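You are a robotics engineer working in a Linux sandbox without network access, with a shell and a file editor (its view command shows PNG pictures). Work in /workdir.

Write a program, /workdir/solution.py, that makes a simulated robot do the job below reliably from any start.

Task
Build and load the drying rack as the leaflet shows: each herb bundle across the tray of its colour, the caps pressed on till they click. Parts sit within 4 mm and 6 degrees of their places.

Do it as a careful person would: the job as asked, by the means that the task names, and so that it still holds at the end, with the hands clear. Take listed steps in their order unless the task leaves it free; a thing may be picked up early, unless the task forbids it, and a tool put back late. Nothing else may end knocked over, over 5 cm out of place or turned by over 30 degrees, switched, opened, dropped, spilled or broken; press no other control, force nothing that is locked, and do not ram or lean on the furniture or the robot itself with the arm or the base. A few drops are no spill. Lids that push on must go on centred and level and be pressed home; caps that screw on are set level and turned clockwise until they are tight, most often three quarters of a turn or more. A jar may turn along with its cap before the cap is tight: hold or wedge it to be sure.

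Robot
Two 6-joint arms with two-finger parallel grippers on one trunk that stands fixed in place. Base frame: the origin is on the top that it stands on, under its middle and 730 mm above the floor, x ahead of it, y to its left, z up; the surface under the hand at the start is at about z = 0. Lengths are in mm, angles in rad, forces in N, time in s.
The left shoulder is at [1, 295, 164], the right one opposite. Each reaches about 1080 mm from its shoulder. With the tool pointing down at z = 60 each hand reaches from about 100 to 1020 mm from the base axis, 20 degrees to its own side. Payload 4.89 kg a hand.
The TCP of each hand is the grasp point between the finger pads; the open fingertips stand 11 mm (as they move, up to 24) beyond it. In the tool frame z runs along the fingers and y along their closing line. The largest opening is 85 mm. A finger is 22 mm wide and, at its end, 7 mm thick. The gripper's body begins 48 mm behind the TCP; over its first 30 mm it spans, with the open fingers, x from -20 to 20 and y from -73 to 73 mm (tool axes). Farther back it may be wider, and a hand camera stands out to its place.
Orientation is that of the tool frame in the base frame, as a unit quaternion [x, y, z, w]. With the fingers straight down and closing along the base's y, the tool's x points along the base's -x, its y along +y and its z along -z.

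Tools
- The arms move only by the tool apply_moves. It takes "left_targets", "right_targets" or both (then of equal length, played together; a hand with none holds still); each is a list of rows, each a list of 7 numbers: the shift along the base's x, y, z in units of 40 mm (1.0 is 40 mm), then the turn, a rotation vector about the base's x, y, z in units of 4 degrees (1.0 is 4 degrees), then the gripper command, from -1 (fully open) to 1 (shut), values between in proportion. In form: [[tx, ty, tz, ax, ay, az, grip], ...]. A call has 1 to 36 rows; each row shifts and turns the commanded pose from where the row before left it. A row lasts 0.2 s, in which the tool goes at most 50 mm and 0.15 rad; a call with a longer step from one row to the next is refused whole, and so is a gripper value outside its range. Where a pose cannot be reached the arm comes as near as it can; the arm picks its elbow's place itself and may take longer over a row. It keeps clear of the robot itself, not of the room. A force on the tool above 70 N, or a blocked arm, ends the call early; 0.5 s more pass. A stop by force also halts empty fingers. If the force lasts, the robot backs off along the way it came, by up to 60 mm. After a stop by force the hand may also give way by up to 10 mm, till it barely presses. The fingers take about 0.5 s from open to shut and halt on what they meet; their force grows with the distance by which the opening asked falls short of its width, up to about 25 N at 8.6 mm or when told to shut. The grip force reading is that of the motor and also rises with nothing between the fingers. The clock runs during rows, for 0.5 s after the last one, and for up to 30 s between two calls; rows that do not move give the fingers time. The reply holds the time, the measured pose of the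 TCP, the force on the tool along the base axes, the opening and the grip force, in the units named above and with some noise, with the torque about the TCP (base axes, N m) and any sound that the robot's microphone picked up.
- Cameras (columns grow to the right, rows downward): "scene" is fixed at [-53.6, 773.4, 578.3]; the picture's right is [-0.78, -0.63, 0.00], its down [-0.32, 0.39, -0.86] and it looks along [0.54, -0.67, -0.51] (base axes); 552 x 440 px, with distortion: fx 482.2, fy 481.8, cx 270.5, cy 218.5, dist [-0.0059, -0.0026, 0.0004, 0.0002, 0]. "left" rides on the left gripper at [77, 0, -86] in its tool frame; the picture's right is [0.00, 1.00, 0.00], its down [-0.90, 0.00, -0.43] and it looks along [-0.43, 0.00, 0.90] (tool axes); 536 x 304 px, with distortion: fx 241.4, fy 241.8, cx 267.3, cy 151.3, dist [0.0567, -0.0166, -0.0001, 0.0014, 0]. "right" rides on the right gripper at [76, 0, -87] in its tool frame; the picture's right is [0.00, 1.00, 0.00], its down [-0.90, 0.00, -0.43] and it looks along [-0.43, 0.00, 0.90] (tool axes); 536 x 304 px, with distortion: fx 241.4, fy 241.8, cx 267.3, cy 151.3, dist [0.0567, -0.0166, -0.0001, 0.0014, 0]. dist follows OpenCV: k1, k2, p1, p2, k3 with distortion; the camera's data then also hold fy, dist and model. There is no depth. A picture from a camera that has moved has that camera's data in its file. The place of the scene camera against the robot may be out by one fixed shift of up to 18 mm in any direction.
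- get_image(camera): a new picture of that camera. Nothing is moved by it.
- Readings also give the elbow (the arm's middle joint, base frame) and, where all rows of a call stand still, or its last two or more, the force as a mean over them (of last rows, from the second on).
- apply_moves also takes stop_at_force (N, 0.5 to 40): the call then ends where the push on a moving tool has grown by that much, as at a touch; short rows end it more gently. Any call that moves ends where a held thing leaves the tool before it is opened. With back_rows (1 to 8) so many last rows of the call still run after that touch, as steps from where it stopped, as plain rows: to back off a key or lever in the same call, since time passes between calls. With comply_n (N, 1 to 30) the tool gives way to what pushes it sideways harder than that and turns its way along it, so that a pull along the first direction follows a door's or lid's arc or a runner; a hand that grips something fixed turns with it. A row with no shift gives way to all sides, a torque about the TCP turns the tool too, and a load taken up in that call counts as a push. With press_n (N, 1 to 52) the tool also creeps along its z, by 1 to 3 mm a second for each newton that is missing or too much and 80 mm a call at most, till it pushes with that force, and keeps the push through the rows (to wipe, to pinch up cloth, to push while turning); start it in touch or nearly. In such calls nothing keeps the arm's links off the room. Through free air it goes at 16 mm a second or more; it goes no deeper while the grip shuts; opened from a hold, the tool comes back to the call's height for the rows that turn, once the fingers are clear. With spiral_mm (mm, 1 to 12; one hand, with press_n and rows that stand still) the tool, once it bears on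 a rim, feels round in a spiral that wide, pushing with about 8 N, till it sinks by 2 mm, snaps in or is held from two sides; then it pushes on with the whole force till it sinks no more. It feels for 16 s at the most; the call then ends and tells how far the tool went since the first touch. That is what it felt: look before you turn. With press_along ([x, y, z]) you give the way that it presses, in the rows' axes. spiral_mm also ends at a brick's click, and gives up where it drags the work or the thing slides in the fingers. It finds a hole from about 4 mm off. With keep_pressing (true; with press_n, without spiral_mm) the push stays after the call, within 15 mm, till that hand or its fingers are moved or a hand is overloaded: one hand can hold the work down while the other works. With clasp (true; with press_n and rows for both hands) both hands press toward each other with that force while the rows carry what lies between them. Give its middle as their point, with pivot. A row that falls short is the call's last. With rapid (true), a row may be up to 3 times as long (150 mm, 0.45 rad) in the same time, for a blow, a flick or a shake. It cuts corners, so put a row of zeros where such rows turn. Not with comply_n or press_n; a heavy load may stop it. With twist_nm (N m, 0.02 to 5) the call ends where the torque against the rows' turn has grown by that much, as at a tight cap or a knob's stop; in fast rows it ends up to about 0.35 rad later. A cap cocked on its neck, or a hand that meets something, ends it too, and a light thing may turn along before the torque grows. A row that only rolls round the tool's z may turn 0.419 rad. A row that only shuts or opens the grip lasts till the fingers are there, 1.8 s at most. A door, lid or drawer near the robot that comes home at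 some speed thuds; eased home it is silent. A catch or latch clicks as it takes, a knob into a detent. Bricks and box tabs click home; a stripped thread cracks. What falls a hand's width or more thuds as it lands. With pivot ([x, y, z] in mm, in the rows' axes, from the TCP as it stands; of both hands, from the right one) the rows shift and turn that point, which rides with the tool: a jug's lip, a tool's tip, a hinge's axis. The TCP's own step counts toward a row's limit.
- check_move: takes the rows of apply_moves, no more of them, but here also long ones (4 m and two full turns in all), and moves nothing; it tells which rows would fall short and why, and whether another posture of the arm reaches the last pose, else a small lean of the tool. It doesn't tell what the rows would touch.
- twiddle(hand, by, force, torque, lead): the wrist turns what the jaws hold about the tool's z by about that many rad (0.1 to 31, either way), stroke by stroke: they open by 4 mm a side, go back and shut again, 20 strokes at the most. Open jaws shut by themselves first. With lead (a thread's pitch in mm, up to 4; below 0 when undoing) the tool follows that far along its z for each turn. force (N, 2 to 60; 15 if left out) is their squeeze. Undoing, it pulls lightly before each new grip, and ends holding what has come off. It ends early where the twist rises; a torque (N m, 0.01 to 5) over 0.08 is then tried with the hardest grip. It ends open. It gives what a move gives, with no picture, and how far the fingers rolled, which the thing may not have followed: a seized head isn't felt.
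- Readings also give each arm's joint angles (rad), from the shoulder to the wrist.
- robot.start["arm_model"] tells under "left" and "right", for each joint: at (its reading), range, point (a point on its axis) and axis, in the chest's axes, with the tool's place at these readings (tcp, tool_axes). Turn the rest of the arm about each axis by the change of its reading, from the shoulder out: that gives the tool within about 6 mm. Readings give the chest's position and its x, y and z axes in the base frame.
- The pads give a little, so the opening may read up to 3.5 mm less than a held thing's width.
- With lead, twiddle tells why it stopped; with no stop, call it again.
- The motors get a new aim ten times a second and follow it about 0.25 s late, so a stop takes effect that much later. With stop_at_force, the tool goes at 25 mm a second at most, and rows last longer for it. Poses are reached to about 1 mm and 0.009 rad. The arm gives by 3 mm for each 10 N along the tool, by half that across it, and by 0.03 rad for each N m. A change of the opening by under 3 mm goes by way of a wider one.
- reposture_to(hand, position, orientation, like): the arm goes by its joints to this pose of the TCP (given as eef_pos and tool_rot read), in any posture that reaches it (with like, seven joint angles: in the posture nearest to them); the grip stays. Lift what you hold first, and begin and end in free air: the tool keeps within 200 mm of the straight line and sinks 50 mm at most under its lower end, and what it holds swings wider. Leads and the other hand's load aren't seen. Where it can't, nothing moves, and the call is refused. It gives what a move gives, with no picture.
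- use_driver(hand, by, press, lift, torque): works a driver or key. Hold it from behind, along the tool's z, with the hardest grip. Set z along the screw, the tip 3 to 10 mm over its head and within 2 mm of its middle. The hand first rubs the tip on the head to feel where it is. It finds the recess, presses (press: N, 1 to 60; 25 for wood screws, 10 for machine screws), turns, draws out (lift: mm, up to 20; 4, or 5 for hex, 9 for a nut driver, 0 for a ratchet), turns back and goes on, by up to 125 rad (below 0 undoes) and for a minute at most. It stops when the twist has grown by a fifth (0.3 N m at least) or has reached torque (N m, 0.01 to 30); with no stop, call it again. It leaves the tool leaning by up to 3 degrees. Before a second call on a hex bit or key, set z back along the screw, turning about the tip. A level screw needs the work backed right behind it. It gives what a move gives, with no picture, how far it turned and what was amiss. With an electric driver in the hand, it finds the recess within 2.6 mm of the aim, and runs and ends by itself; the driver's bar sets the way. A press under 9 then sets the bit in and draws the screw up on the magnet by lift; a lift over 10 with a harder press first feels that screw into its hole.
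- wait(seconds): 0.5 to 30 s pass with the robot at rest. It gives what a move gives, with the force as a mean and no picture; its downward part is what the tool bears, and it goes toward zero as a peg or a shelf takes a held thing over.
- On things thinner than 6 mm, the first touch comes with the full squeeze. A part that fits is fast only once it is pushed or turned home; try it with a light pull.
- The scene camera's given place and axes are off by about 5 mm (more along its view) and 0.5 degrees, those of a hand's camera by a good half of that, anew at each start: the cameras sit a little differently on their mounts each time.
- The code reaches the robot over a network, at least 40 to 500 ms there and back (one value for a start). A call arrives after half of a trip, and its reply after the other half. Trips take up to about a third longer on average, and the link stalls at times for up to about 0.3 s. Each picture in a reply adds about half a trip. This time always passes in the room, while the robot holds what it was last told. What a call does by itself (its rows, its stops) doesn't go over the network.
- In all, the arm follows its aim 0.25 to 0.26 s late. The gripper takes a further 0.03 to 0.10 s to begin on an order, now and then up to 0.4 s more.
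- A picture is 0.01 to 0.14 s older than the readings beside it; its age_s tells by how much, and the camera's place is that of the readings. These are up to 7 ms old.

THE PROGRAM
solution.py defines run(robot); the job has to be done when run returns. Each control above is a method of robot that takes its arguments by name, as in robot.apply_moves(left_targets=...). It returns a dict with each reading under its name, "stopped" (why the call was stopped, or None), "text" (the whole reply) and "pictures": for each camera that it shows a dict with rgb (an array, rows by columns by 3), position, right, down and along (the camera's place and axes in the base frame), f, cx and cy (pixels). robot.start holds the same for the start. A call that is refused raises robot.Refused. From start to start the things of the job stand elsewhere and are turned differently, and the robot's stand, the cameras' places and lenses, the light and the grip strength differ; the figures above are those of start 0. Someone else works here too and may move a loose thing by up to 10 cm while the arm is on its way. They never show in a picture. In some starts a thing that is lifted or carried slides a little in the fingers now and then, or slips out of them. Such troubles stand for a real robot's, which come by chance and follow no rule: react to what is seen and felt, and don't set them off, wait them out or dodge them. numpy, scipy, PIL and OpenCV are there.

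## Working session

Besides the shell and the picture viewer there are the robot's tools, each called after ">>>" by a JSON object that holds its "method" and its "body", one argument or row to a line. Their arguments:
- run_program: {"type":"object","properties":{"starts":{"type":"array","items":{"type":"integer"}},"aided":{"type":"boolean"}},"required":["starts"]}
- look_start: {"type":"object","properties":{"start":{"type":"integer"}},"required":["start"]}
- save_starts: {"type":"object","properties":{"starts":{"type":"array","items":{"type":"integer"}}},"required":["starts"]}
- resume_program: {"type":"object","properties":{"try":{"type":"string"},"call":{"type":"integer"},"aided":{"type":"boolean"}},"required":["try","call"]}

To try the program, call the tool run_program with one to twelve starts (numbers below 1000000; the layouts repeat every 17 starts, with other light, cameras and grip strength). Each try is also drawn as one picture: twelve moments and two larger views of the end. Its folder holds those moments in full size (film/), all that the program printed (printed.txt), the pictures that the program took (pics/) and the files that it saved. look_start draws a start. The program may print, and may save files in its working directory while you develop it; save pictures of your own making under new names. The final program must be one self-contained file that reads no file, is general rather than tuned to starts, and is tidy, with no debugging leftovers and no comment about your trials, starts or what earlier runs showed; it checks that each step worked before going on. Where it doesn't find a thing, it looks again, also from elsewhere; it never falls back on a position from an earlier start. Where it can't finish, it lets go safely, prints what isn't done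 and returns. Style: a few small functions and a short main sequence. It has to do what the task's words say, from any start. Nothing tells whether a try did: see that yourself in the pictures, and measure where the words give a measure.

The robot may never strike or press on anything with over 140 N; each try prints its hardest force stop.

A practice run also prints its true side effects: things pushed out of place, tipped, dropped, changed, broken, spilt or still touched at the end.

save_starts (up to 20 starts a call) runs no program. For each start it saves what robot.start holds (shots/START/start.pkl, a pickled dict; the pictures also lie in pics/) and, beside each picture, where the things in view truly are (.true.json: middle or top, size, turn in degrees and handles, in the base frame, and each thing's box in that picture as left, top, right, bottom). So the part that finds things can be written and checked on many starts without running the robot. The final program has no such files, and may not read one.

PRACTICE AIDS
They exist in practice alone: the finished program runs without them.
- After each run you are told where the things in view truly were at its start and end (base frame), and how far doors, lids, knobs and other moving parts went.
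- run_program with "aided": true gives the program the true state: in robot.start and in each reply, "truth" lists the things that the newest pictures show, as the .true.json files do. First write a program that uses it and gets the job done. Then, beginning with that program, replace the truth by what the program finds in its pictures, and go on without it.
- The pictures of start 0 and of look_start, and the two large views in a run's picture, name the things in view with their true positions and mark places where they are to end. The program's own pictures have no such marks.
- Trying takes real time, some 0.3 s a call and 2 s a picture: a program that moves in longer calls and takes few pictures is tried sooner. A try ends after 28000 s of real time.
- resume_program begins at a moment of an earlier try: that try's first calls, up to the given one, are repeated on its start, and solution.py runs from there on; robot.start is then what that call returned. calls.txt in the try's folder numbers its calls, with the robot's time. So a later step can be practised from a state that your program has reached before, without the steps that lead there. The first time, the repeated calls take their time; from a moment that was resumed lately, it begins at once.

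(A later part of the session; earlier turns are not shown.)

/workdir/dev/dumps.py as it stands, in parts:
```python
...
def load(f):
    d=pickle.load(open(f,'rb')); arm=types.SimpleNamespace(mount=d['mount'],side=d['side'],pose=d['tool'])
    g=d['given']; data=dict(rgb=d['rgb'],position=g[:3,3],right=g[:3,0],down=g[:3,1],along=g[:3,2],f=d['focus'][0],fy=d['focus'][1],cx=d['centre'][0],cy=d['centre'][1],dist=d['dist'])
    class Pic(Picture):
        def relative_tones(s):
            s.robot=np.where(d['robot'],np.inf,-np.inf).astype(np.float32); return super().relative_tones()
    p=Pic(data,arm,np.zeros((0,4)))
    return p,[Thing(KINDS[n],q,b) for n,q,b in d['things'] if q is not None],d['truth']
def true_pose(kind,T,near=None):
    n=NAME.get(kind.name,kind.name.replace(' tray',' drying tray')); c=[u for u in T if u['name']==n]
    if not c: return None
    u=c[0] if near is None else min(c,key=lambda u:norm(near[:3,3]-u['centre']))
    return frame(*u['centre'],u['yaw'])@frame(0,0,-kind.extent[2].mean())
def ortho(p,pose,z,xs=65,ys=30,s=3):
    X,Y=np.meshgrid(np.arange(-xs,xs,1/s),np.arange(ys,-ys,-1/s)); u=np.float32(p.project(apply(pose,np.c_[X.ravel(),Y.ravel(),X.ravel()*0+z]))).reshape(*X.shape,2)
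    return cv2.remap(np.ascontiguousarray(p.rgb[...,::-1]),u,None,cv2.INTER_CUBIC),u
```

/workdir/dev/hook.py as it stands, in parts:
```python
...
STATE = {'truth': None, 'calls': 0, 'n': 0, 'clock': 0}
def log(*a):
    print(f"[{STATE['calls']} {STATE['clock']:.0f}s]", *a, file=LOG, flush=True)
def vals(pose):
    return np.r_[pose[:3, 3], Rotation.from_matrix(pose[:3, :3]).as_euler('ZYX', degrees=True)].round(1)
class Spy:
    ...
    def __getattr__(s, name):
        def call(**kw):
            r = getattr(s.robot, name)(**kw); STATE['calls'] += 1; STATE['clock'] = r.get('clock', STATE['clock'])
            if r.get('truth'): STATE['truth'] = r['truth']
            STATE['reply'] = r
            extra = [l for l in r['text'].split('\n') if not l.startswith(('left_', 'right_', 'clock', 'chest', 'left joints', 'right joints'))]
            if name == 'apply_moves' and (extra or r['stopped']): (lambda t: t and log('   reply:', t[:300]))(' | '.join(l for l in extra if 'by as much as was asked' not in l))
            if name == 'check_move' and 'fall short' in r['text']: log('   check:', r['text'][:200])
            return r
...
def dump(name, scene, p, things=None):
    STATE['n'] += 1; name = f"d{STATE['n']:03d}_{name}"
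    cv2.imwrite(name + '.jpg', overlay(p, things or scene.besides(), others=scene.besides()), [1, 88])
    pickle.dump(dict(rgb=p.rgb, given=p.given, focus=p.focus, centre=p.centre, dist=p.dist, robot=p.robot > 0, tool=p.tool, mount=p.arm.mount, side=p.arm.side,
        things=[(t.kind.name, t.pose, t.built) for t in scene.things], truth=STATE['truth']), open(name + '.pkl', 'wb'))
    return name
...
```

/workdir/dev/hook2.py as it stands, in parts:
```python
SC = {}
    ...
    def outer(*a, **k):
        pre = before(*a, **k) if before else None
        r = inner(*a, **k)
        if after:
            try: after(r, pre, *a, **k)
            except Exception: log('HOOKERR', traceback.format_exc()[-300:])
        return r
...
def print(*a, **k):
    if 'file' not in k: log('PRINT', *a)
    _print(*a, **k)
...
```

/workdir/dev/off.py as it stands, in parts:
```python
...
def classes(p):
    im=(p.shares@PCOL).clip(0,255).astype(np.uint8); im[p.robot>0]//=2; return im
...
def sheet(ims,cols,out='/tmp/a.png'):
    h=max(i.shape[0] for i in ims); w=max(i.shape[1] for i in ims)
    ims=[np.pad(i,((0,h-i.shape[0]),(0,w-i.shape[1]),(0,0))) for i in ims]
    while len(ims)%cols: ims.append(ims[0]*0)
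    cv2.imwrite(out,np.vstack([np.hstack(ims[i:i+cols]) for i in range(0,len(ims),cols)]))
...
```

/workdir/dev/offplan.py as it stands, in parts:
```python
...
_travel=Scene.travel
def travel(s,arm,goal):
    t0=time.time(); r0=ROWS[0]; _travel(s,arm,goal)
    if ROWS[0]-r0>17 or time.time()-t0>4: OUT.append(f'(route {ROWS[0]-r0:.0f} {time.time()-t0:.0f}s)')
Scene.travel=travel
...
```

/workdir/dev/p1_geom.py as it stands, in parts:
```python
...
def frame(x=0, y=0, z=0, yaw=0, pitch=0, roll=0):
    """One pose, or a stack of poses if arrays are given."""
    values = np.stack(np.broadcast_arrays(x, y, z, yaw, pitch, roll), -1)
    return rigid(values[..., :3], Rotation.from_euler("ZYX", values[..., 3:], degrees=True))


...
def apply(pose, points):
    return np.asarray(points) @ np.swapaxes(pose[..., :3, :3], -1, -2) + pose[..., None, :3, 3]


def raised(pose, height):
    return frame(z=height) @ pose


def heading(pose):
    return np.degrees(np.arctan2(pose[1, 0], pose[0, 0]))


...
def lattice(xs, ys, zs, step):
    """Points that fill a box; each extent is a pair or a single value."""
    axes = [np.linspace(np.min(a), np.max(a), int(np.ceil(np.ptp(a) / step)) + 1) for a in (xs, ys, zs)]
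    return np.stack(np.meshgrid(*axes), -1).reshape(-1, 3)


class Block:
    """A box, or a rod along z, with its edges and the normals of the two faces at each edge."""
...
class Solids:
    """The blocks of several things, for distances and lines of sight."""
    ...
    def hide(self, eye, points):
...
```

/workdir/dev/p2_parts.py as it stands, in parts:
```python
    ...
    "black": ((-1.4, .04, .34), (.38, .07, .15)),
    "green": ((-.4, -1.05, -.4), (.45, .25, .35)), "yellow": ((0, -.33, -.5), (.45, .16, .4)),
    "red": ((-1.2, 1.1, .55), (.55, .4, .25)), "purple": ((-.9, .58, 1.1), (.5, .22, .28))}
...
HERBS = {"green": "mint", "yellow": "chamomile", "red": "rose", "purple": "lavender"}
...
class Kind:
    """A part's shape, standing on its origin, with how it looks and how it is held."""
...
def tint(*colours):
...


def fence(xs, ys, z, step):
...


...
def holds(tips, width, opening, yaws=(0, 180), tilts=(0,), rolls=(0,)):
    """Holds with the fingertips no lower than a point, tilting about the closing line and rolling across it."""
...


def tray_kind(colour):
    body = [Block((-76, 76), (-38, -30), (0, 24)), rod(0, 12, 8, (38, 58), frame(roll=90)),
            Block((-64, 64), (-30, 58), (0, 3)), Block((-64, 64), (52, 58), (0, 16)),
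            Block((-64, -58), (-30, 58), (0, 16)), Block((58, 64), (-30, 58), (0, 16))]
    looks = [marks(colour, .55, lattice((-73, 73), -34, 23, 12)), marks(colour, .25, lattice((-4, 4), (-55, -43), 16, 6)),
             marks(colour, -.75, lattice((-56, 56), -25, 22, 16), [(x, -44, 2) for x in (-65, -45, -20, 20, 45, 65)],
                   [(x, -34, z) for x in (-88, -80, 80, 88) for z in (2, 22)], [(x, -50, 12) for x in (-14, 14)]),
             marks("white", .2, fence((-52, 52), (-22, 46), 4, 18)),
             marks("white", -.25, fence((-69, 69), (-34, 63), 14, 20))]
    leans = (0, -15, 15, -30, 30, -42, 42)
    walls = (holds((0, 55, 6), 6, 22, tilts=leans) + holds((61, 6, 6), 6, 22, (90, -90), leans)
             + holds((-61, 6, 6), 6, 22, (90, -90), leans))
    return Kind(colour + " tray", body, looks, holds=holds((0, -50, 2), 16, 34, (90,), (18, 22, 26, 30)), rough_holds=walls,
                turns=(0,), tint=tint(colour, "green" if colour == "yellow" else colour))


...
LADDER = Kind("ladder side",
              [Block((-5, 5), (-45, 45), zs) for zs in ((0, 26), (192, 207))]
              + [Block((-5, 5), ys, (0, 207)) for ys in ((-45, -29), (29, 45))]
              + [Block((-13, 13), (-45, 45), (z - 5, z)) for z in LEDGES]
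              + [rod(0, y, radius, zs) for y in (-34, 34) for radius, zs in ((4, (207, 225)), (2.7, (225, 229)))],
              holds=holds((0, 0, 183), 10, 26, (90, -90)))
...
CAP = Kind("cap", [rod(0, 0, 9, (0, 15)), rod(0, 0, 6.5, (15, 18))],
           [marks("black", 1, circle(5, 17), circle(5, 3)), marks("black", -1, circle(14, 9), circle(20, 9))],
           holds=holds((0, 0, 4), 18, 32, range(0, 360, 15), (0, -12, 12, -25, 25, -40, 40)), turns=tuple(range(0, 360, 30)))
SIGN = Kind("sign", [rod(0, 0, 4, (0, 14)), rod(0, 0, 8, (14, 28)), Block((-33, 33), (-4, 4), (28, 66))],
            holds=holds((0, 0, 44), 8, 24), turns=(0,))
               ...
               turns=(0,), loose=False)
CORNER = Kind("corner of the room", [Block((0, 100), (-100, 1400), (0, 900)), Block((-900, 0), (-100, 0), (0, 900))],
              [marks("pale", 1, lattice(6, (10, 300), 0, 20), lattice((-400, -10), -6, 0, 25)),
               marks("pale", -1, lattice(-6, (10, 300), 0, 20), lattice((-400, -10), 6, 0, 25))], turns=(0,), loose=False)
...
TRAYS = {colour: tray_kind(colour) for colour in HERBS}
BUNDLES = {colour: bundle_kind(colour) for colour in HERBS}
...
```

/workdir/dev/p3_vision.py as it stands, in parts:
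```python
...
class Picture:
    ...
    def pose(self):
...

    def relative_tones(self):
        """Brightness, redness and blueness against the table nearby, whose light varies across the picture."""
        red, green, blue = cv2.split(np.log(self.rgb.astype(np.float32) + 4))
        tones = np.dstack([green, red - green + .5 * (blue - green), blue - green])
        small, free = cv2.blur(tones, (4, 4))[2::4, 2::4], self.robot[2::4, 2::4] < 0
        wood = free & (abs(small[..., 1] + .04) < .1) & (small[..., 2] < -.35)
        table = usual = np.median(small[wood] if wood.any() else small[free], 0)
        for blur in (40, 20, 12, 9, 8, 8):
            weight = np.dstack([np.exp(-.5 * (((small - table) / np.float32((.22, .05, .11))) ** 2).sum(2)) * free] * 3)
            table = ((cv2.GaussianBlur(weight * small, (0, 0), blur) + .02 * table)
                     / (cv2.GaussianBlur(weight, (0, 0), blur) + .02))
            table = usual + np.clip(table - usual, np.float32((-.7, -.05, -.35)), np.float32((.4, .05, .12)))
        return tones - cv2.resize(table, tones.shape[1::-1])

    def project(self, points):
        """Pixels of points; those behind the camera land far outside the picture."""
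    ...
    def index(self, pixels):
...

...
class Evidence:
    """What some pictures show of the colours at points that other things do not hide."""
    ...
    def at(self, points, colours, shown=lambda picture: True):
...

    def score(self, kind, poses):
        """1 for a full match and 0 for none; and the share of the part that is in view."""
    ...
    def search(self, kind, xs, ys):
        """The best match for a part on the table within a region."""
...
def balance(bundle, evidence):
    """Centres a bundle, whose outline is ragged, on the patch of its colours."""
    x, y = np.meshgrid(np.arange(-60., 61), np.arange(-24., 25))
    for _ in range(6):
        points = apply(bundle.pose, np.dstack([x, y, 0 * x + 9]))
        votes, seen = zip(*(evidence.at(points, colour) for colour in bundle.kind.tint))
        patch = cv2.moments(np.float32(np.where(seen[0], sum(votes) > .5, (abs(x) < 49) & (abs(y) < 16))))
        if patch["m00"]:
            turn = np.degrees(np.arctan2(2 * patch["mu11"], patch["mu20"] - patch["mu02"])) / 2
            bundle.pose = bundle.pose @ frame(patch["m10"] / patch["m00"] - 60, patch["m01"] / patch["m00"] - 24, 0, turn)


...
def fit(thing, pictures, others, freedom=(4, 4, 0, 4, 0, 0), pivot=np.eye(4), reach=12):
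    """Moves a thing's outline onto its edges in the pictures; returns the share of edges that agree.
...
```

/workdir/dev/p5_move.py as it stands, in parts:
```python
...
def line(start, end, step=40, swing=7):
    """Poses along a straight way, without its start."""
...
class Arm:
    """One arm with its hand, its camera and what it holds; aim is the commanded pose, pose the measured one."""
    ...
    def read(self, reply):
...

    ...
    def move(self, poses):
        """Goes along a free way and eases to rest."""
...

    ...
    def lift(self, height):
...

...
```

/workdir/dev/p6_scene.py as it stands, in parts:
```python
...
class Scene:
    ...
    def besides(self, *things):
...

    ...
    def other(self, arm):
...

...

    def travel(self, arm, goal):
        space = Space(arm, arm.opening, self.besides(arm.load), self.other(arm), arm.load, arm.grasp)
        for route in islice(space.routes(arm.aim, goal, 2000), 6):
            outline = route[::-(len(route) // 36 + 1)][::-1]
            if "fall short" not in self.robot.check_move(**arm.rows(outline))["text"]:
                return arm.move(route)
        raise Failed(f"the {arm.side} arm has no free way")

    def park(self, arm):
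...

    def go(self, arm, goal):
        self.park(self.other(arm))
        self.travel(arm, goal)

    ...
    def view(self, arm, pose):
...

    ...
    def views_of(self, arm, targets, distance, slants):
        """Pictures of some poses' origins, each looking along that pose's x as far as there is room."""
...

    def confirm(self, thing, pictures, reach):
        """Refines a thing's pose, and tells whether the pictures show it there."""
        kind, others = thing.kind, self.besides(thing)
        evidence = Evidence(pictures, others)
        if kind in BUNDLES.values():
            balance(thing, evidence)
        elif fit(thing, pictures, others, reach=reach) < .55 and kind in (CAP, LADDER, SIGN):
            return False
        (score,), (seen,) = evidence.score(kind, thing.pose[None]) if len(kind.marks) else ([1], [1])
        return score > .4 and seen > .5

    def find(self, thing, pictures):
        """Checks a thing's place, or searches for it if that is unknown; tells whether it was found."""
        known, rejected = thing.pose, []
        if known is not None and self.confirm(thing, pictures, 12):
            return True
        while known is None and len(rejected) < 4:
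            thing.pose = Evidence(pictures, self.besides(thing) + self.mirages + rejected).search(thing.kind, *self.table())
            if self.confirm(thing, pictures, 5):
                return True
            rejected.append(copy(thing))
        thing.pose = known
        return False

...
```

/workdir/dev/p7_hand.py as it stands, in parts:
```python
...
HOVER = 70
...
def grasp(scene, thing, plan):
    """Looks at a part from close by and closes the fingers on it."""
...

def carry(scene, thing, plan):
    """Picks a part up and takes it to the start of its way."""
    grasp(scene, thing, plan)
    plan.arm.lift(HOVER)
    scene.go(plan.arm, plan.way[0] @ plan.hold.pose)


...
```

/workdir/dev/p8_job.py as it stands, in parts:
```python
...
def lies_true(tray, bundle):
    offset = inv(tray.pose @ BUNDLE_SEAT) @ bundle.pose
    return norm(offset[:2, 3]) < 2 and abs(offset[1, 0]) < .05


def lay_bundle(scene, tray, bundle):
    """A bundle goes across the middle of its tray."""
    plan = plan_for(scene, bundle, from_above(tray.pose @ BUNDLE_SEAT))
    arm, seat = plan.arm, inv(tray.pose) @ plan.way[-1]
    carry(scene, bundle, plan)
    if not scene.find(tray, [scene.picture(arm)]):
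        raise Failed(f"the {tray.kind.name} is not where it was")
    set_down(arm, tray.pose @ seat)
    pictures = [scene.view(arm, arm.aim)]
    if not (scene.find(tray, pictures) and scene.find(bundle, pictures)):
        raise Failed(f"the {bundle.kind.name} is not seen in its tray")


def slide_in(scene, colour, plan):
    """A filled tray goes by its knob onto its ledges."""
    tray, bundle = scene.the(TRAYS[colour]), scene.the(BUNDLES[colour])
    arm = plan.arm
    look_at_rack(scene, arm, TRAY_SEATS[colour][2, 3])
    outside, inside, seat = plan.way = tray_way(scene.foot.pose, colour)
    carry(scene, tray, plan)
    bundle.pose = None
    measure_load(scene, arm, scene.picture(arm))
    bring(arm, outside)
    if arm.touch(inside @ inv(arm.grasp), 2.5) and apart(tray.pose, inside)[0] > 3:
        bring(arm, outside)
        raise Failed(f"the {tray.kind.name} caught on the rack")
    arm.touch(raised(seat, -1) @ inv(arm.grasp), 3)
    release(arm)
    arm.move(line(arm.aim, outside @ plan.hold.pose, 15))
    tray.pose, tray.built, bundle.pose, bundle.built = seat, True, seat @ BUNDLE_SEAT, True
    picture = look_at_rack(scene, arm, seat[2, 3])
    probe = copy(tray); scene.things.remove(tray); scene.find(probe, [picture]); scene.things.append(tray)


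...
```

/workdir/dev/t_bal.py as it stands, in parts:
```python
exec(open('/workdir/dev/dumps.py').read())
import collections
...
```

View /tmp/a.png

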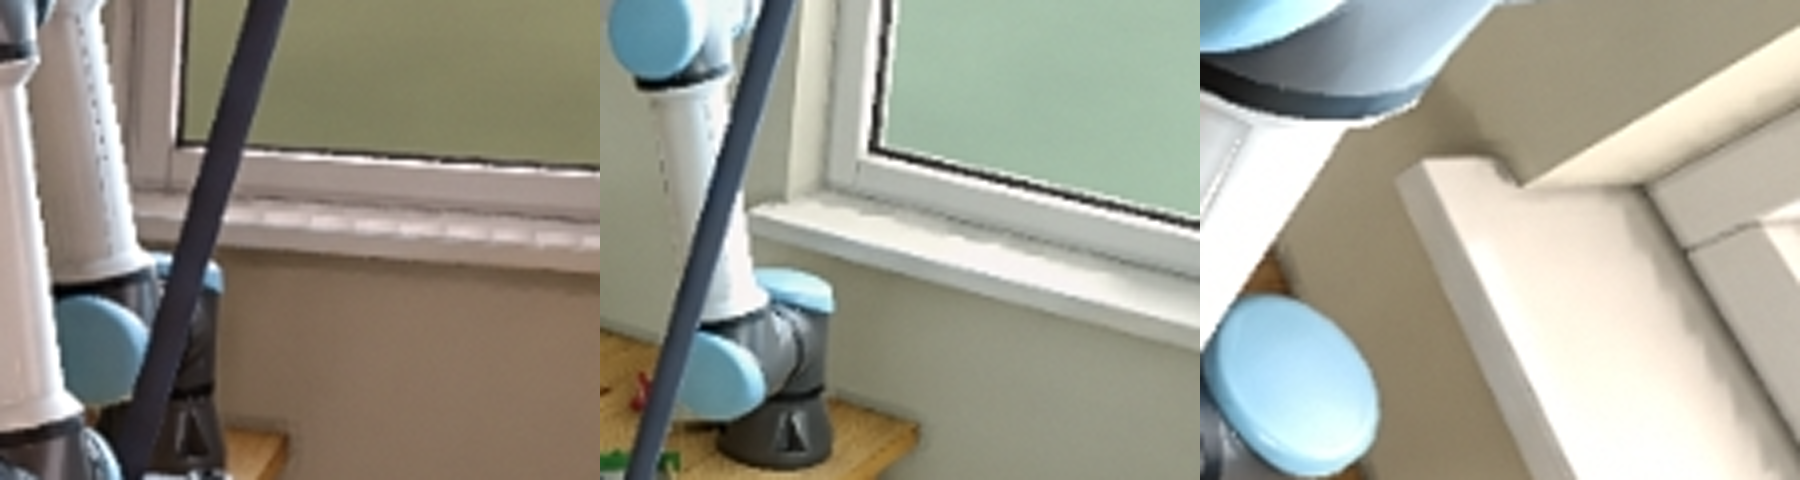

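```bash
cd /workdir; python3 - <<'EOF'
import numpy as np,json,glob
def ray(k,u,v):
    j=json.load(open(glob.glob(f'shots/{k}/pics/*scene.json')[0]))
    d=np.array(j['along'])+np.array(j['right'])*(u-j['cx'])/j['f']+np.array(j['down'])*(v-j['cy'])/j['fy']
    return np.array(j['position']),d/np.linalg.norm(d)
def tri(*rs):
    A=sum(np.eye(3)-np.outer(d,d) for _,d in rs); b=sum((np.eye(3)-np.outer(d,d))@p for p,d in rs); return np.linalg.solve(A,b).round()
def plane(r,ax,val):
    p,d=r; return (p+d*(val-p[ax])/d[ax]).round()
c4=lambda x,y:ray(4,330+(x-600)/4-.4,100+y/4-.4); c7=lambda x,y:ray(7,402+(x-1200)/4-.4,180+y/4-.4)
print('top front corner',tri(c4(750,215),c7(1422,160)),'bottom',tri(c4(750,235),c7(1397,182)))
print('top at wall',plane(c7(1490,157),1,-597),'reveal',plane(c7(1520,186),1,-597),plane(c4(787,200),1,-597))
print('table corner',plane(c4(920,428),2,0))
# panelling: bottom right corner in 7 and 10 and 4
for k,(u,v) in ((10,(290,58)),(7,(285,110)),(8,(213,18))): print(k,plane(ray(k,u,v),0,730))
print(plane(ray(3,100,232),0,730),plane(ray(3,100,222),0,730),plane(ray(3,207,100),0,730))
EOF
```

```text
top front corner [ 206. -557.  238.] bottom [ 202. -555.  211.]
top at wall [ 207. -597.  245.] reveal [ 179. -597.  255.] [ 170. -597.  256.]
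table corner [ -59. -586.    0.]
10 [730. -82. 209.]
7 [730. -99. 227.]
8 [730. 123. 255.]
[730. 605. 173.] [730. 601. 205.] [ 730. -115.  524.]
```

```bash
cd /workdir/dev; cat > /tmp/a.py <<'EOF'
exec(open('/workdir/dev/dumps.py').read())
ims=[]
for f in ('014_start11/d029_find','014_start0/d033_find','014_start0/d054_find'):
    p,th,T=load(f'/workdir/runs/{f}.pkl'); ims+=[p.rgb[...,::-1],classes(p)]
sheet([cv2.resize(i,None,fx=1.4,fy=1.4) for i in ims],2)
for run in ('014_start0','014_start13','014_start11'):
  last={}
  for f in sorted(glob.glob(f'/workdir/runs/{run}/d*.pkl')):
    T=pickle.load(open(f,'rb'))['truth']; d={u['name']:u for u in T}
    for c,h in HERBS.items():
        a,b=d.get(c+' drying tray'),d.get(h+' bundle')
        if a and b and norm(np.subtract(a['centre'],b['centre']))<25:
            r=apply(inv(frame(*a['centre'],a['yaw'])),[b['centre']])[0]; s=f"{r} {(b['yaw']-a['yaw']+90)%180-90} tilt {a['tilt']} z {a['centre'][2]}"
            if last.get(c)!=s: print(run,f[-13:-4],c,s)
            last[c]=s
EOF
python3 /tmp/a.py
```

```text
014_start0 d022_find green [-2.4 10.5  1. ] 1.0 tilt 0 z 12.0
014_start0 d026_load green [ 7.6 10.6  1. ] -2.0 tilt 0 z 69.0
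014_start0 d027_rack green [ 7.7 10.5  1. ] -3.0 tilt 0 z 58.0
014_start0 d032_find yellow [ 1. 11.  1.] -1.0 tilt 0 z 12.0
014_start0 d036_rack yellow [ 1. 11.  1.] 1.0 tilt 0 z 12.0
014_start0 d038_load yellow [ 2.1 12.8  1. ] 1.0 tilt 0 z 111.0
014_start0 d039_rack yellow [ 2.1 12.8  1. ] 1.0 tilt 0 z 100.0
014_start0 d044_find red [2.5 9.7 1. ] 0.0 tilt 0 z 12.0
014_start0 d048_load red [ 4.  10.5  1. ] 1.0 tilt 0 z 153.0
014_start0 d049_rack red [ 4.1 10.4  1. ] 1.0 tilt 0 z 142.0
014_start0 d053_find purple [ 0.8 12.6  1. ] 0.0 tilt 0 z 12.0
014_start0 d057_find purple [ 3.6 11.5  1. ] 0.0 tilt 0 z 12.0
014_start0 d061_load purple [ 8.5 11.2  1. ] -2.0 tilt 0 z 194.0
014_start0 d062_rack purple [ 7.6 11.7  1. ] -2.0 tilt 0 z 184.0
014_start13 d021_find green [-1.4 11.   1. ] 0.0 tilt 0 z 12.0
014_start13 d025_load green [-1.6 12.1  1. ] 0.0 tilt 1 z 69.0
014_start13 d026_rack green [-1.6 12.1  1. ] 0.0 tilt 0 z 58.0
014_start13 d031_find yellow [ 2.  11.2  1. ] 0.0 tilt 0 z 12.0
014_start13 d035_load yellow [-7.4 11.4  1. ] 3.0 tilt 1 z 108.0
014_start13 d036_rack green [-1.4 12.1  1. ] -1.0 tilt 0 z 58.0
014_start13 d036_rack yellow [-7.4 11.4  1. ] 2.0 tilt 0 z 100.0
014_start13 d041_find red [-0.7 12.5  1. ] 0.0 tilt 0 z 12.0
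014_start13 d045_rack red [-0.7 12.5  1. ] -1.0 tilt 0 z 12.0
014_start13 d047_load red [-0.5 15.   1. ] 0.0 tilt 0 z 152.0
014_start13 d048_rack red [-0.5 14.   1. ] 0.0 tilt 0 z 142.0
014_start13 d052_find purple [ 1.2 13.   1. ] 0.0 tilt 0 z 12.0
014_start13 d056_find purple [ 2.2 12.   1. ] -1.0 tilt 0 z 12.0
014_start13 d060_load purple [-1.3 13.1  1. ] 1.0 tilt 0 z 194.0
014_start13 d061_rack purple [-1.6 12.1  1. ] 2.0 tilt 0 z 184.0
014_start11 d020_find green [ 1.3 12.   1. ] 0.0 tilt 0 z 12.0
014_start11 d024_load green [ 0.2 13.2  1. ] 1.0 tilt 0 z 70.0
014_start11 d025_rack green [ 0.2 13.2  1. ] 1.0 tilt 0 z 58.0
```

View /tmp/a.png

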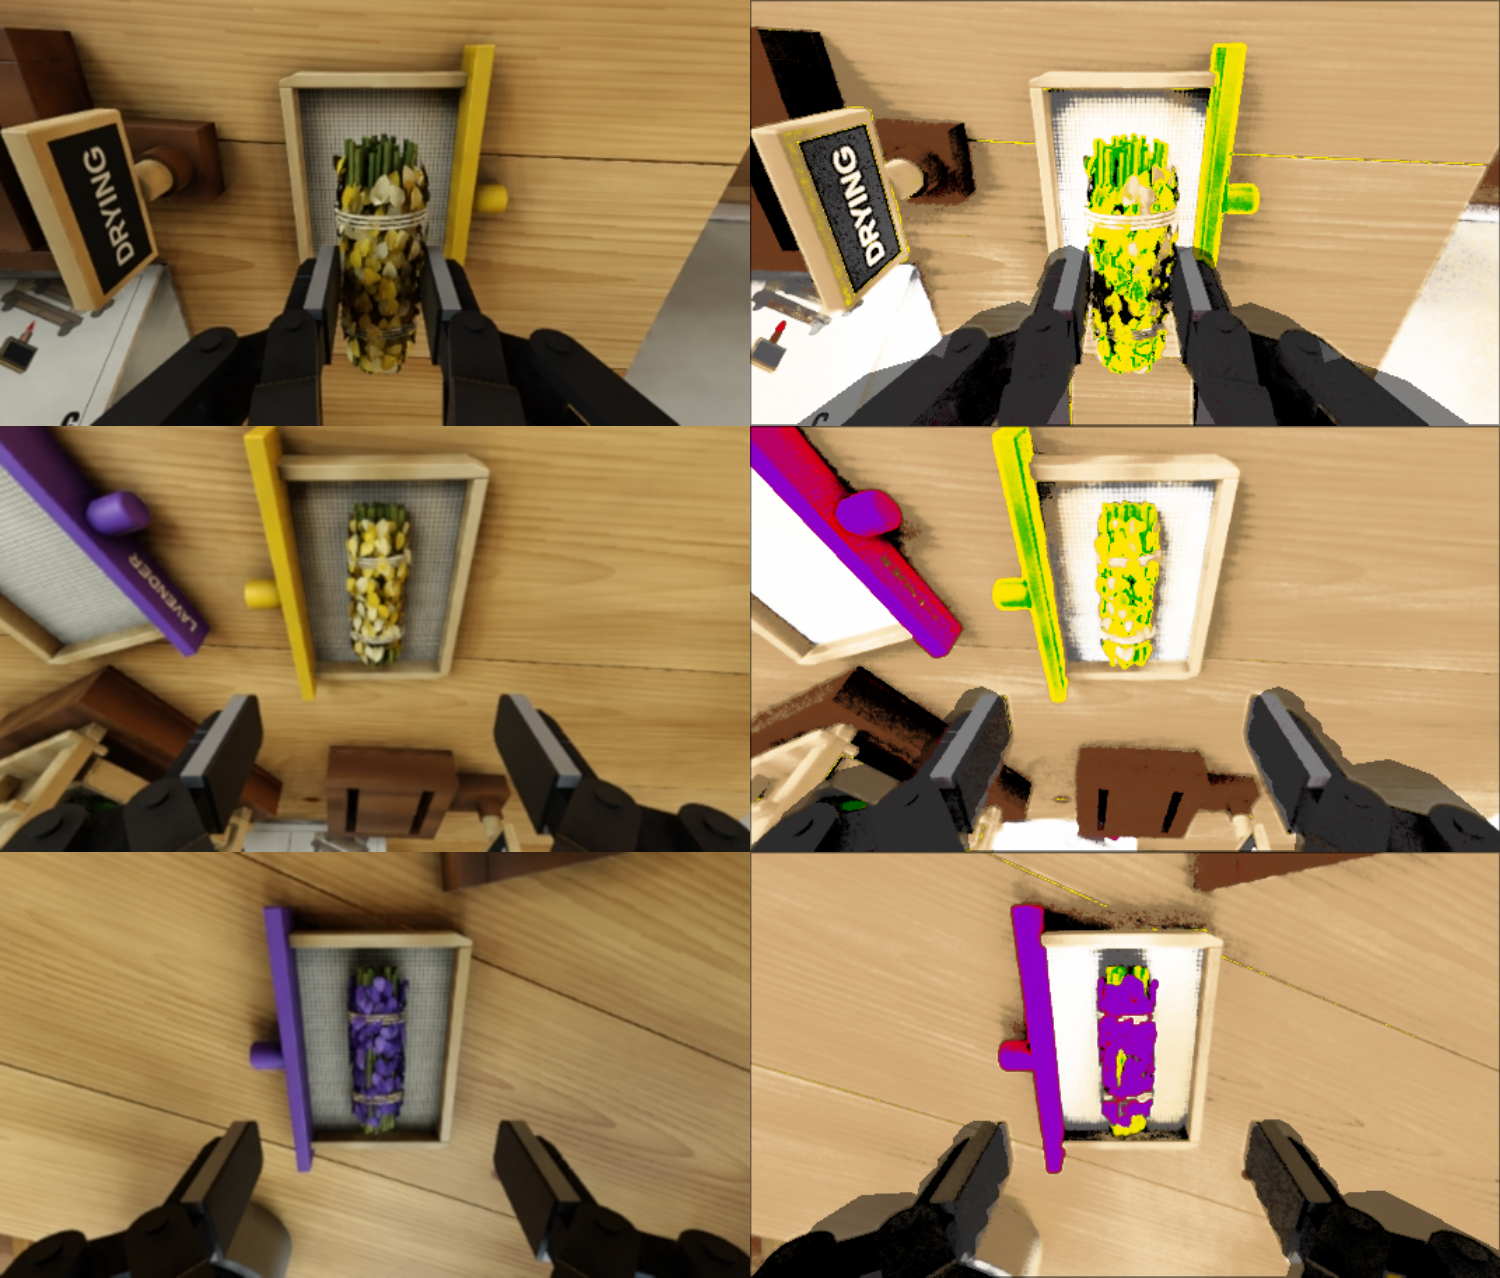

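```bash
cd /workdir/runs; python3 -c "
import cv2,numpy as np
f=['014_start0/d026_load','014_start0/d061_load','014_start0/d062_rack','014_start13/d035_load']
i=[cv2.resize(cv2.imread(x+'.jpg'),None,fx=.75,fy=.75,interpolation=cv2.INTER_AREA) for x in f]
cv2.imwrite('/tmp/a.png',np.vstack([np.hstack(i[:2]),np.hstack(i[2:])]))"
```

```text
(no output)
```

View /tmp/a.png

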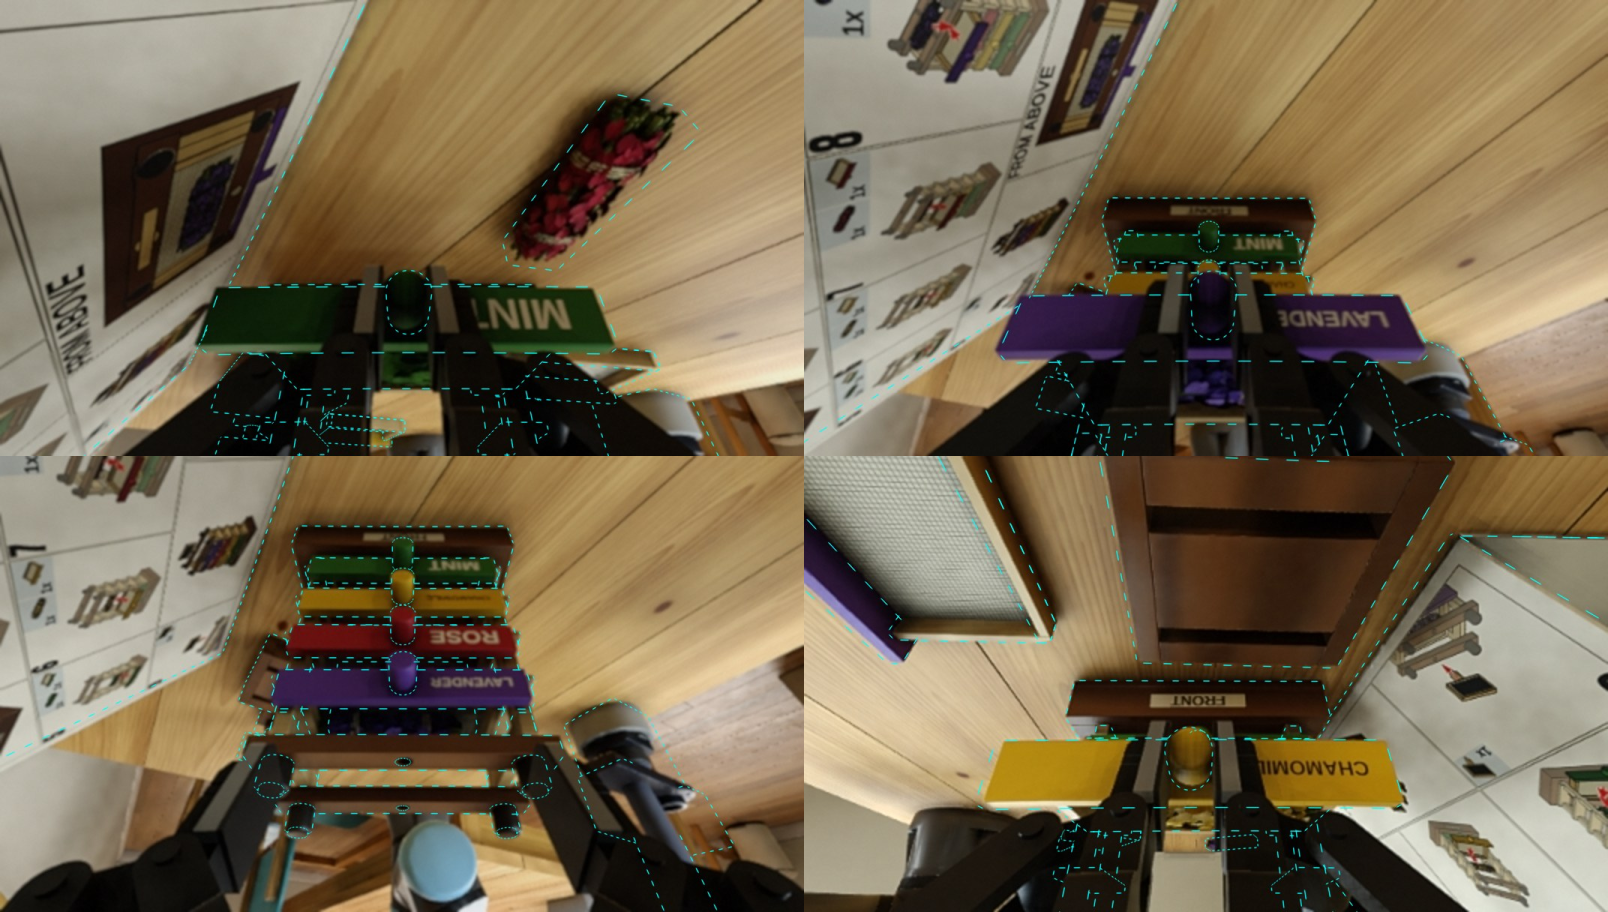

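```bash
cd /workdir/dev; cat > t_pal.py <<'EOF'
exec(open('/workdir/dev/dumps.py').read())
from collections import defaultdict
S=defaultdict(list)
def rel(p):
    t=p.relative_tones().copy(); t[...,1]-=.5*t[...,2]; return t
for f in sorted(glob.glob('/workdir/runs/01[34]_*/d*.pkl')):
    p,th,T=load(f); t=rel(p); sol=Solids([x for x in th if x.kind is not CORNER])
    for x in th:
        k=x.kind
        if k in TRAYS.values(): pts={'':np.vstack([lattice((-70,70),-34,24.5,8),lattice((-70,-15),-38.5,(5,19),8)]),'w':fence((-61,61),(-20,55),16.5,8)}
        elif k in BUNDLES.values(): pts={'':lattice((-36,36),(-8,8),17.5,4)}
        elif k is LADDER: pts={'':np.vstack([lattice(s,y,(10,200),9) for s in (-5.5,5.5) for y in (-37,37)])}
        else: continue
        tp=true_pose(k,T,x.pose)
        if tp is None or norm(tp[:3,3]-x.pose[:3,3])>4 and k is not LADDER: continue
        for s,q in pts.items():
            q=apply(x.pose,q); i=p.index(p.project(q)); ok=(p.robot[i]<0)&~sol.hide(p.pose[:3,3],q)&(norm(q-p.pose[:3,3],axis=1)<400)
            if ok.sum()>8: S[k.name if not s else 'wall'].append(t[i][ok])
pickle.dump(dict(S),open('/tmp/pal.pkl','wb'))
np.set_printoptions(precision=2)
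for k,v in S.items():
    a=np.vstack(v); print(k,len(v),*np.percentile(a,(5,25,50,75,95),axis=0).T)
EOF
time python3 t_pal.py
```

```text
ladder side 120 [-1.13 -0.39 -0.11  0.1   0.32] [-0.09 -0.04  0.    0.07  0.18] [-0.43 -0.18 -0.02  0.08  0.19]
chamomile bundle 57 [-1.62 -0.56 -0.18  0.04  0.25] [-0.16 -0.1  -0.06 -0.    0.17] [-1.72 -0.86 -0.41 -0.09  0.24]
lavender bundle 62 [-2.31 -1.44 -1.   -0.61 -0.16] [-0.24 -0.08  0.02  0.1   0.23] [0.11 0.69 1.11 1.33 1.65]
yellow tray 41 [-1.11 -0.61 -0.1   0.22  0.53] [-0.08 -0.04  0.07  0.17  0.29] [-2.04 -1.61 -1.18 -0.92 -0.35]
wall 213 [-1.97 -0.39  0.1   0.23  0.39] [-0.24 -0.15 -0.1  -0.05  0.19] [-0.31  0.1   0.19  0.28  0.46]
mint bundle 50 [-1.5  -0.79 -0.5  -0.3  -0.03] [-1.09 -0.94 -0.85 -0.73 -0.39] [-1.32 -0.76 -0.62 -0.48 -0.2 ]
purple tray 45 [-2.   -0.93 -0.67 -0.54 -0.11] [-0.07  0.08  0.16  0.25  0.55] [0.5  1.01 1.22 1.33 1.42]
green tray 73 [-1.5  -0.88 -0.34 -0.12  0.33] [-1.12 -0.97 -0.72 -0.4  -0.14] [-0.85 -0.47 -0.27 -0.08  0.26]
rose bundle 64 [-3.   -1.98 -1.49 -1.   -0.26] [-0.02  0.42  0.98  1.28  1.73] [-0.08  0.29  0.59  0.79  1.07]
red tray 24 [-2.33 -1.59 -1.1  -0.68 -0.01] [0.04 0.54 0.9  1.17 1.48] [0.08 0.31 0.48 0.57 0.71]
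real	0m18.525s
user	0m18.301s
sys	0m0.332s
```

```bash
cd /workdir/dev; python3 - <<'EOF'
import re
s=open('p3_vision.py').read()
s=s.replace("""        return tones - cv2.resize(table, tones.shape[1::-1])
""","""        tones -= cv2.resize(table, tones.shape[1::-1])
        tones[..., 1] -= .5 * np.minimum(tones[..., 2] + .5, 0)
        return tones
""")
open('p3_vision.py','w').write(s)
s=open('p2_parts.py').read()
s=s.replace('''"green": ((-.4, -1.05, -.4), (.45, .25, .35)), "yellow": ((0, -.33, -.5), (.45, .16, .4)),''','''"green": ((-.4, -.95, -.4), (.45, .25, .35)), "yellow": ((0, -.25, -.6), (.45, .13, .4)),''')
s=s.replace('''tint=tint(colour, "green" if colour == "yellow" else colour))''','''tint=tint(colour))''')
s=s.replace('''CORNER = Kind("corner of the room", [Block((0, 100), (-100, 1400), (0, 900)), Block((-900, 0), (-100, 0), (0, 900))],''',
'''CORNER = Kind("corner of the room, with its panelling and window sill",
              [Block((0, 100), (-100, 1400), (0, 900)), Block((-900, 0), (-100, 0), (0, 900)),
               Block((-30, 0), (490, 1400), (170, 900)), Block((-900, -530), (0, 50), (200, 270))],''')
s=s.replace('holds((0, -50, 2), 16, 34','holds((0, -52, 2), 16, 34')
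open('p2_parts.py','w').write(s)
EOF
sed -i 's/"corner of the room, with its panelling and window sill"/"corner of the room"/' p2_parts.py
cat > t_bal.py <<'EOF'
exec(open('/workdir/dev/dumps.py').read())
import re
C=[]
for run in sorted(glob.glob('/workdir/runs/01[3-9]_*')):
    for l in open(run+'/log.txt'):
        m=re.search(r'find (\w+ bundle) (1 )?OK.* (d\d+_find)',l)
        if m:
            p,th,T=load(f'{run}/{m[3]}.pkl'); b=next(t for t in th if t.kind.name==m[1]); tp=true_pose(b.kind,T,b.pose)
            if tp is not None: C.append((run[-8:]+m[3][:4],p,th,b,tp))
def bal(bundle, evidence, K):
    x, y = np.meshgrid(np.arange(-62., 63), np.arange(-24., 25))
    for _ in range(5):
        points = apply(bundle.pose, np.dstack([x, y, 0 * x + 9]))
        votes, seen = zip(*(evidence.at(points, colour) for colour in bundle.kind.tint))
        mask = np.uint8(np.where(seen[0], sum(votes) > .5, (abs(x) < 49) & (abs(y) < 16)))
        mask = cv2.morphologyEx(np.pad(mask,20), cv2.MORPH_CLOSE, np.ones(K))[20:-20,20:-20]
        mask = cv2.morphologyEx(mask, cv2.MORPH_OPEN, np.ones((7,7)))
        patch = cv2.moments(mask)
        if patch["m00"]:
            turn = np.degrees(np.arctan2(2 * patch["mu11"], patch["mu20"] - patch["mu02"])) / 2
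            bundle.pose = bundle.pose @ frame(patch["m10"] / patch["m00"] - 62, patch["m01"] / patch["m00"] - 24, 0, turn)
    return mask
ims=[]
for K in ((1,1),(7,11),(9,21)):
    E=[]
    for n,p,th,b,tp in C:
        t=copy(b); m=bal(t,Evidence([p],[o for o in th if o is not b and o.kind not in TRAYS.values()]),K)
        e=inv(t.pose)@tp; E.append((e[0,3],e[1,3],(heading(e)+90)%180-90))
        if K==(7,11):
            o=ortho(p,t.pose,9,62,24,2)[0]; cv2.drawContours(o,cv2.findContours(cv2.resize(m[::-1],o.shape[1::-1]),0,1)[0],-1,(255,255,0)); cv2.putText(o,f'{e[0,3]:.1f} {e[1,3]:.1f}',(2,12),0,.45,(0,0,255)); ims.append(o)
    E=np.array(E); print(K,len(E),np.sqrt((E**2).mean(0)),abs(E).max(0))
sheet(ims,6)
EOF
python3 t_bal.py
```

```text
(1, 1) 33 [3.7 1.8 2.8] [10.8  4.5  8.5]
(7, 11) 33 [1.8 0.7 0.6] [4.4 1.9 1.5]
(9, 21) 33 [2.2 0.7 0.6] [5.9 2.  1.1]
```

View /tmp/a.png

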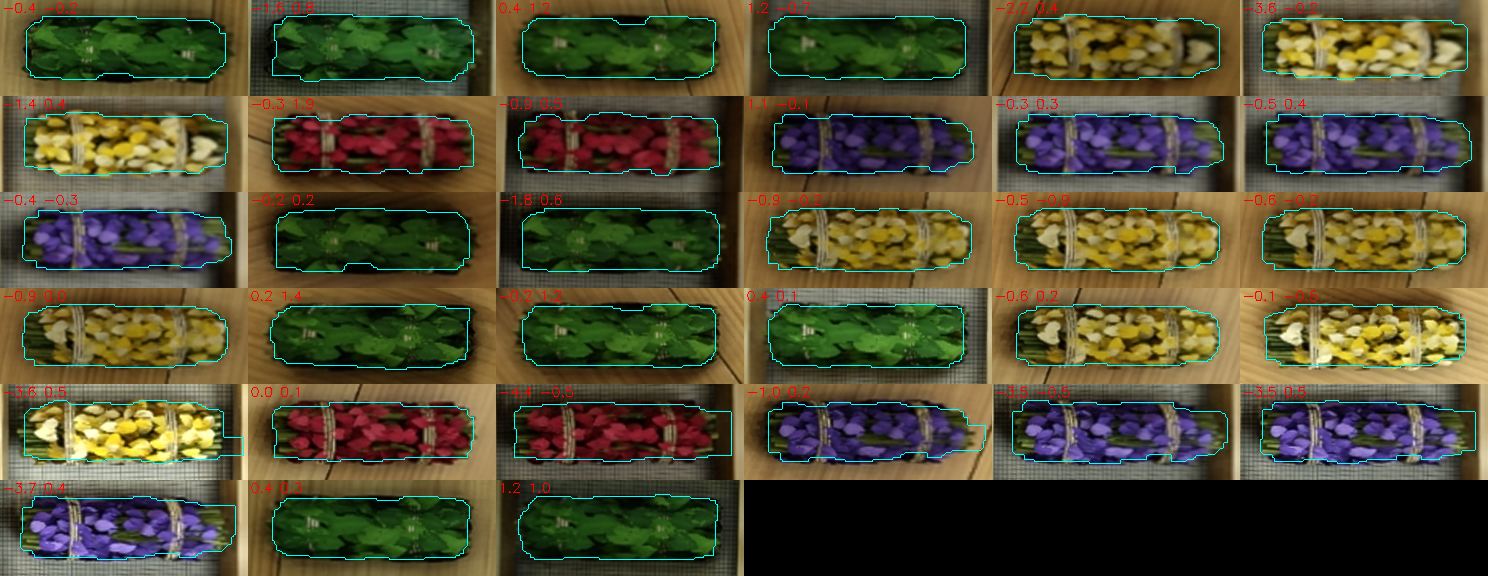

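```bash
cd /workdir/dev; python3 - <<'EOF'
def sub(f,a,b):
    s=open(f).read(); assert a in s,(f,a); open(f,'w').write(s.replace(a,b))
sub('p3_vision.py','''        patch = cv2.moments(np.float32(np.where(seen[0], sum(votes) > .5, (abs(x) < 49) & (abs(y) < 16))))
''','''        mask = np.uint8(np.where(seen[0], sum(votes) > .5, (abs(x) < 49) & (abs(y) < 16)))
        mask = cv2.morphologyEx(np.pad(mask, 9), cv2.MORPH_CLOSE, np.ones((7, 9)))[9:-9, 9:-9]
        patch = cv2.moments(cv2.morphologyEx(mask, cv2.MORPH_OPEN, np.ones((7, 7))))
''')
sub('p6_scene.py','''        kind, others = thing.kind, self.besides(thing)
        evidence = Evidence(pictures, others)
        if kind in BUNDLES.values():
            balance(thing, evidence)
        elif fit(thing, pictures, others, reach=reach) < .55 and kind in (CAP, LADDER, SIGN):
            return False
        (score,), (seen,) = evidence.score(kind, thing.pose[None]) if len(kind.marks) else ([1], [1])
        return score > .4 and seen > .5
''','''        kind, others = thing.kind, self.besides(thing)
        evidence = Evidence(pictures, [other for other in others if kind not in BUNDLES.values() or other.kind not in TRAYS.values()])
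        if kind in BUNDLES.values():
            balance(thing, evidence)
        elif fit(thing, pictures, others, reach=12 if expected else 5) < (.35 if expected else .55) and kind in (CAP, LADDER, SIGN):
            return False
        (score,), (seen,) = evidence.score(kind, thing.pose[None]) if len(kind.marks) else ([1], [1])
        return min(score, seen - .1) > (.25 if expected else .4)
''')
sub('p6_scene.py','def confirm(self, thing, pictures, reach):','def confirm(self, thing, pictures, expected):')
sub('p6_scene.py','self.confirm(thing, pictures, 12)','self.confirm(thing, pictures, True)')
sub('p6_scene.py','self.confirm(thing, pictures, 5)','self.confirm(thing, pictures, False)')
sub('p6_scene.py','''                return arm.move(route)
''','''                return arm.move([pose for a, b in zip([arm.aim, *route], route) for pose in line(a, b, pace, pace / 4)])
''')
sub('p6_scene.py','def travel(self, arm, goal):','def travel(self, arm, goal, pace=45):')
sub('p6_scene.py','''    def go(self, arm, goal):
        self.park(self.other(arm))
        self.travel(arm, goal)''','''    def go(self, arm, goal, pace=45):
        self.park(self.other(arm))
        self.travel(arm, goal, pace)''')
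sub('p7_hand.py','''def carry(scene, thing, plan):
    """Picks a part up and takes it to the start of its way."""
    grasp(scene, thing, plan)
    plan.arm.lift(HOVER)
    scene.go(plan.arm, plan.way[0] @ plan.hold.pose)''','''def carry(scene, thing, plan, pace=45):
    """Picks a part up and takes it to the start of its way."""
    grasp(scene, thing, plan)
    plan.arm.move(line(plan.arm.aim, raised(plan.arm.aim, HOVER), min(pace, 20)))
    scene.go(plan.arm, plan.way[0] @ plan.hold.pose, pace)''')
sub('p8_job.py','''    carry(scene, tray, plan)
''','''    carry(scene, tray, plan, 14)
''')
sub('p8_job.py','''    pictures = [scene.view(arm, arm.aim)]
    if not (scene.find(tray''','''    pictures = [*scene.views_of(arm, [frame(*bundle.pose[:3, 3], heading(arm.aim) + 180)], 220, (0, 15))] or [scene.view(arm, arm.aim)]
    bundle.pose[2, 3] = 3
    if not (scene.find(tray''')
sub('p8_job.py','norm(offset[:2, 3]) < 2 and','norm(offset[:2, 3]) < 2.5 and')
EOF
cat > hook3.py <<'EOF'
_follow = Arm.follow
def follow(arm, poses, **o):
    load, before = arm.load, arm.load and arm.load.pose
    try: return _follow(arm, poses, **o)
    except Failed:
        log('DROP', load.kind.name, vals(arm.pose @ arm.grasp), 'w', arm.width, STATE['reply']['text'][-200:].replace('\n', '|'))
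        sc = SC['s']; spot = arm.pose[:3, 3] * (1, 1, 0)
        arm.lift(40)
        name = {'cap': 'dowel cap', 'sign': 'drying sign'}.get(load.kind.name, load.kind.name.replace(' tray', ' drying tray'))
        for p in sc.views_of(arm, [frame(*spot, y) for y in (0, -90 * arm.sign, 180)], 380, (0, 15)):
            dump('drop', sc, p)
        log('LIES', [(u['name'], u['centre'], u['tilt']) for u in STATE['truth'] if u['name'] == name or u['tilt'] > 4 and 'leaflet' not in u['name']])
        raise
Arm.follow = follow
EOF
sed -i "s/if name == 'apply_moves' and (extra or r\['stopped'\]): (lambda t: t and log('   reply:', t\[:300\]))(' | '.join(l for l in extra if 'by as much as was asked' not in l))/if name == 'apply_moves' and (extra or r['stopped']): (lambda t: t and log('   reply:', t[:300]))(' | '.join(l for l in extra if 'by as much as was asked' not in l and 'so far' not in l))/" hook.py
./build.sh hook.py hook2.py; timeout 500 python3 offplan.py 4 2 7 12 & timeout 500 python3 offplan.py 3 8 10; wait; ./build.sh hook.py hook2.py hook3.py
```

```text
1465 ../solution.py
4 4s/0s ladL20                                                                                                                                                                                                              ~~~~~~^^^^^^^^^^^
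  File "<string>", line 1016, in grasp
  File "<string>", line 825, in view
  File "<string>", line 817, in go
TypeError: travel() takes 3 positional arguments but 4 were given

3 5s/0s ladL20                                                                                                                                                                                                              ~~~~~~^^^^^^^^^^^
  File "<string>", line 1016, in grasp
  File "<string>", line 825, in view
  File "<string>", line 817, in go
TypeError: travel() takes 3 positional arguments but 4 were given

2 5s/0s ladL21                                                                                                                                                                                                              ~~~~~~^^^^^^^^^^^
  File "<string>", line 1016, in grasp
  File "<string>", line 825, in view
  File "<string>", line 817, in go
TypeError: travel() takes 3 positional arguments but 4 were given

8 4s/0s ladL20                                                                                                                                                                                                              ~~~~~~^^^^^^^^^^^
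  File "<string>", line 1016, in grasp
  File "<string>", line 825, in view
  File "<string>", line 817, in go
TypeError: travel() takes 3 positional arguments but 4 were given

10 5s/0s ladL21                                                                                                                                                                                                              ~~~~~~^^^^^^^^^^^
  File "<string>", line 1016, in grasp
  File "<string>", line 825, in view
  File "<string>", line 817, in go
TypeError: travel() takes 3 positional arguments but 4 were given

7 7s/0s ladL20                                                                                                                                                                                                              ~~~~~~^^^^^^^^^^^
  File "<string>", line 1016, in grasp
  File "<string>", line 825, in view
  File "<string>", line 817, in go
TypeError: travel() takes 3 positional arguments but 4 were given

12 4s/0s ladL20                                                                                                                                                                                                              ~~~~~~^^^^^^^^^^^
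  File "<string>", line 1016, in grasp
  File "<string>", line 825, in view
  File "<string>", line 817, in go
TypeError: travel() takes 3 positional arguments but 4 were given

1479 ../solution.py
```

```bash
cd /workdir/dev; sed -i 's/^def travel(s,arm,goal):/def travel(s,arm,goal,*a):/; s/_travel(s,arm,goal)$/_travel(s,arm,goal,*a)/; s/ROWS\[0\]-r0>17/ROWS[0]-r0>30/' offplan.py;  timeout 500 python3 offplan.py 4 2 7 12 & timeout 500 python3 offplan.py 3 8 10; wait
```

```text
3 28s/675s ladL20 ladL76 topL8 topL8 capR9 capR9 capR9 capR9 greR10* minR4 greR9 yelL12* chaR4 yelR9 redR11* rosR4 redR9 purL11* lavR4 purR9 sigL31 OK
4 33s/704s ladL20 ladL73 topL9 topL8 capR9 capR9 capR10 capR10 greR10* minR4 greR9 yelL9* chaL4 yelL9 redR12* rosR4 redR9 purL10* lavR3 purL9 sigL31 OK
8 30s/791s ladL20 ladL84 topL8 topL8 capR9 capR10 capR9 capR9 greL10* minL3 greL9 (route 35 0s) yelL12* chaL4 yelL9 redR10* rosR4 redR9 purL10* lavR4 purL9 sigL31 OK
2 28s/752s ladL21 ladL75 topL8 topL8 capR9 capR10 capR9 capR9 greL10* minR6* minL3 greL9 yelL11* chaL4 yelL8 rosR4 redR9 purL10* lavR4 purL9 sigL31 OK
7 32s/684s ladL20 ladL74 topL8 topL8 capR9 capR9 capL9 capR9 minR4 greR9 yelL10* chaL4 yelL9 redR11* rosR3 redR9 lavR10* lavL4 purL9 sigL31 OK
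10 47s/727s ladL21 ladL84 topL8 topL8 capR9 capR9 capR10 capL10 greR11* minR4 greR9 yelL9* yelR10* chaR4 yelR9 redR9* rosR4 redR9 purR12* lavR4 purR9 sigL31 OK
12 29s/723s ladL20 ladL81 topL8 topL6* topL8 capR10 capR9 capR9 capR10 greL10* minR4 greL9 chaR10* chaL3 yelL9 redR11* rosR4 redR9 lavR10* lavL4 purL9 sigL31 OK
```

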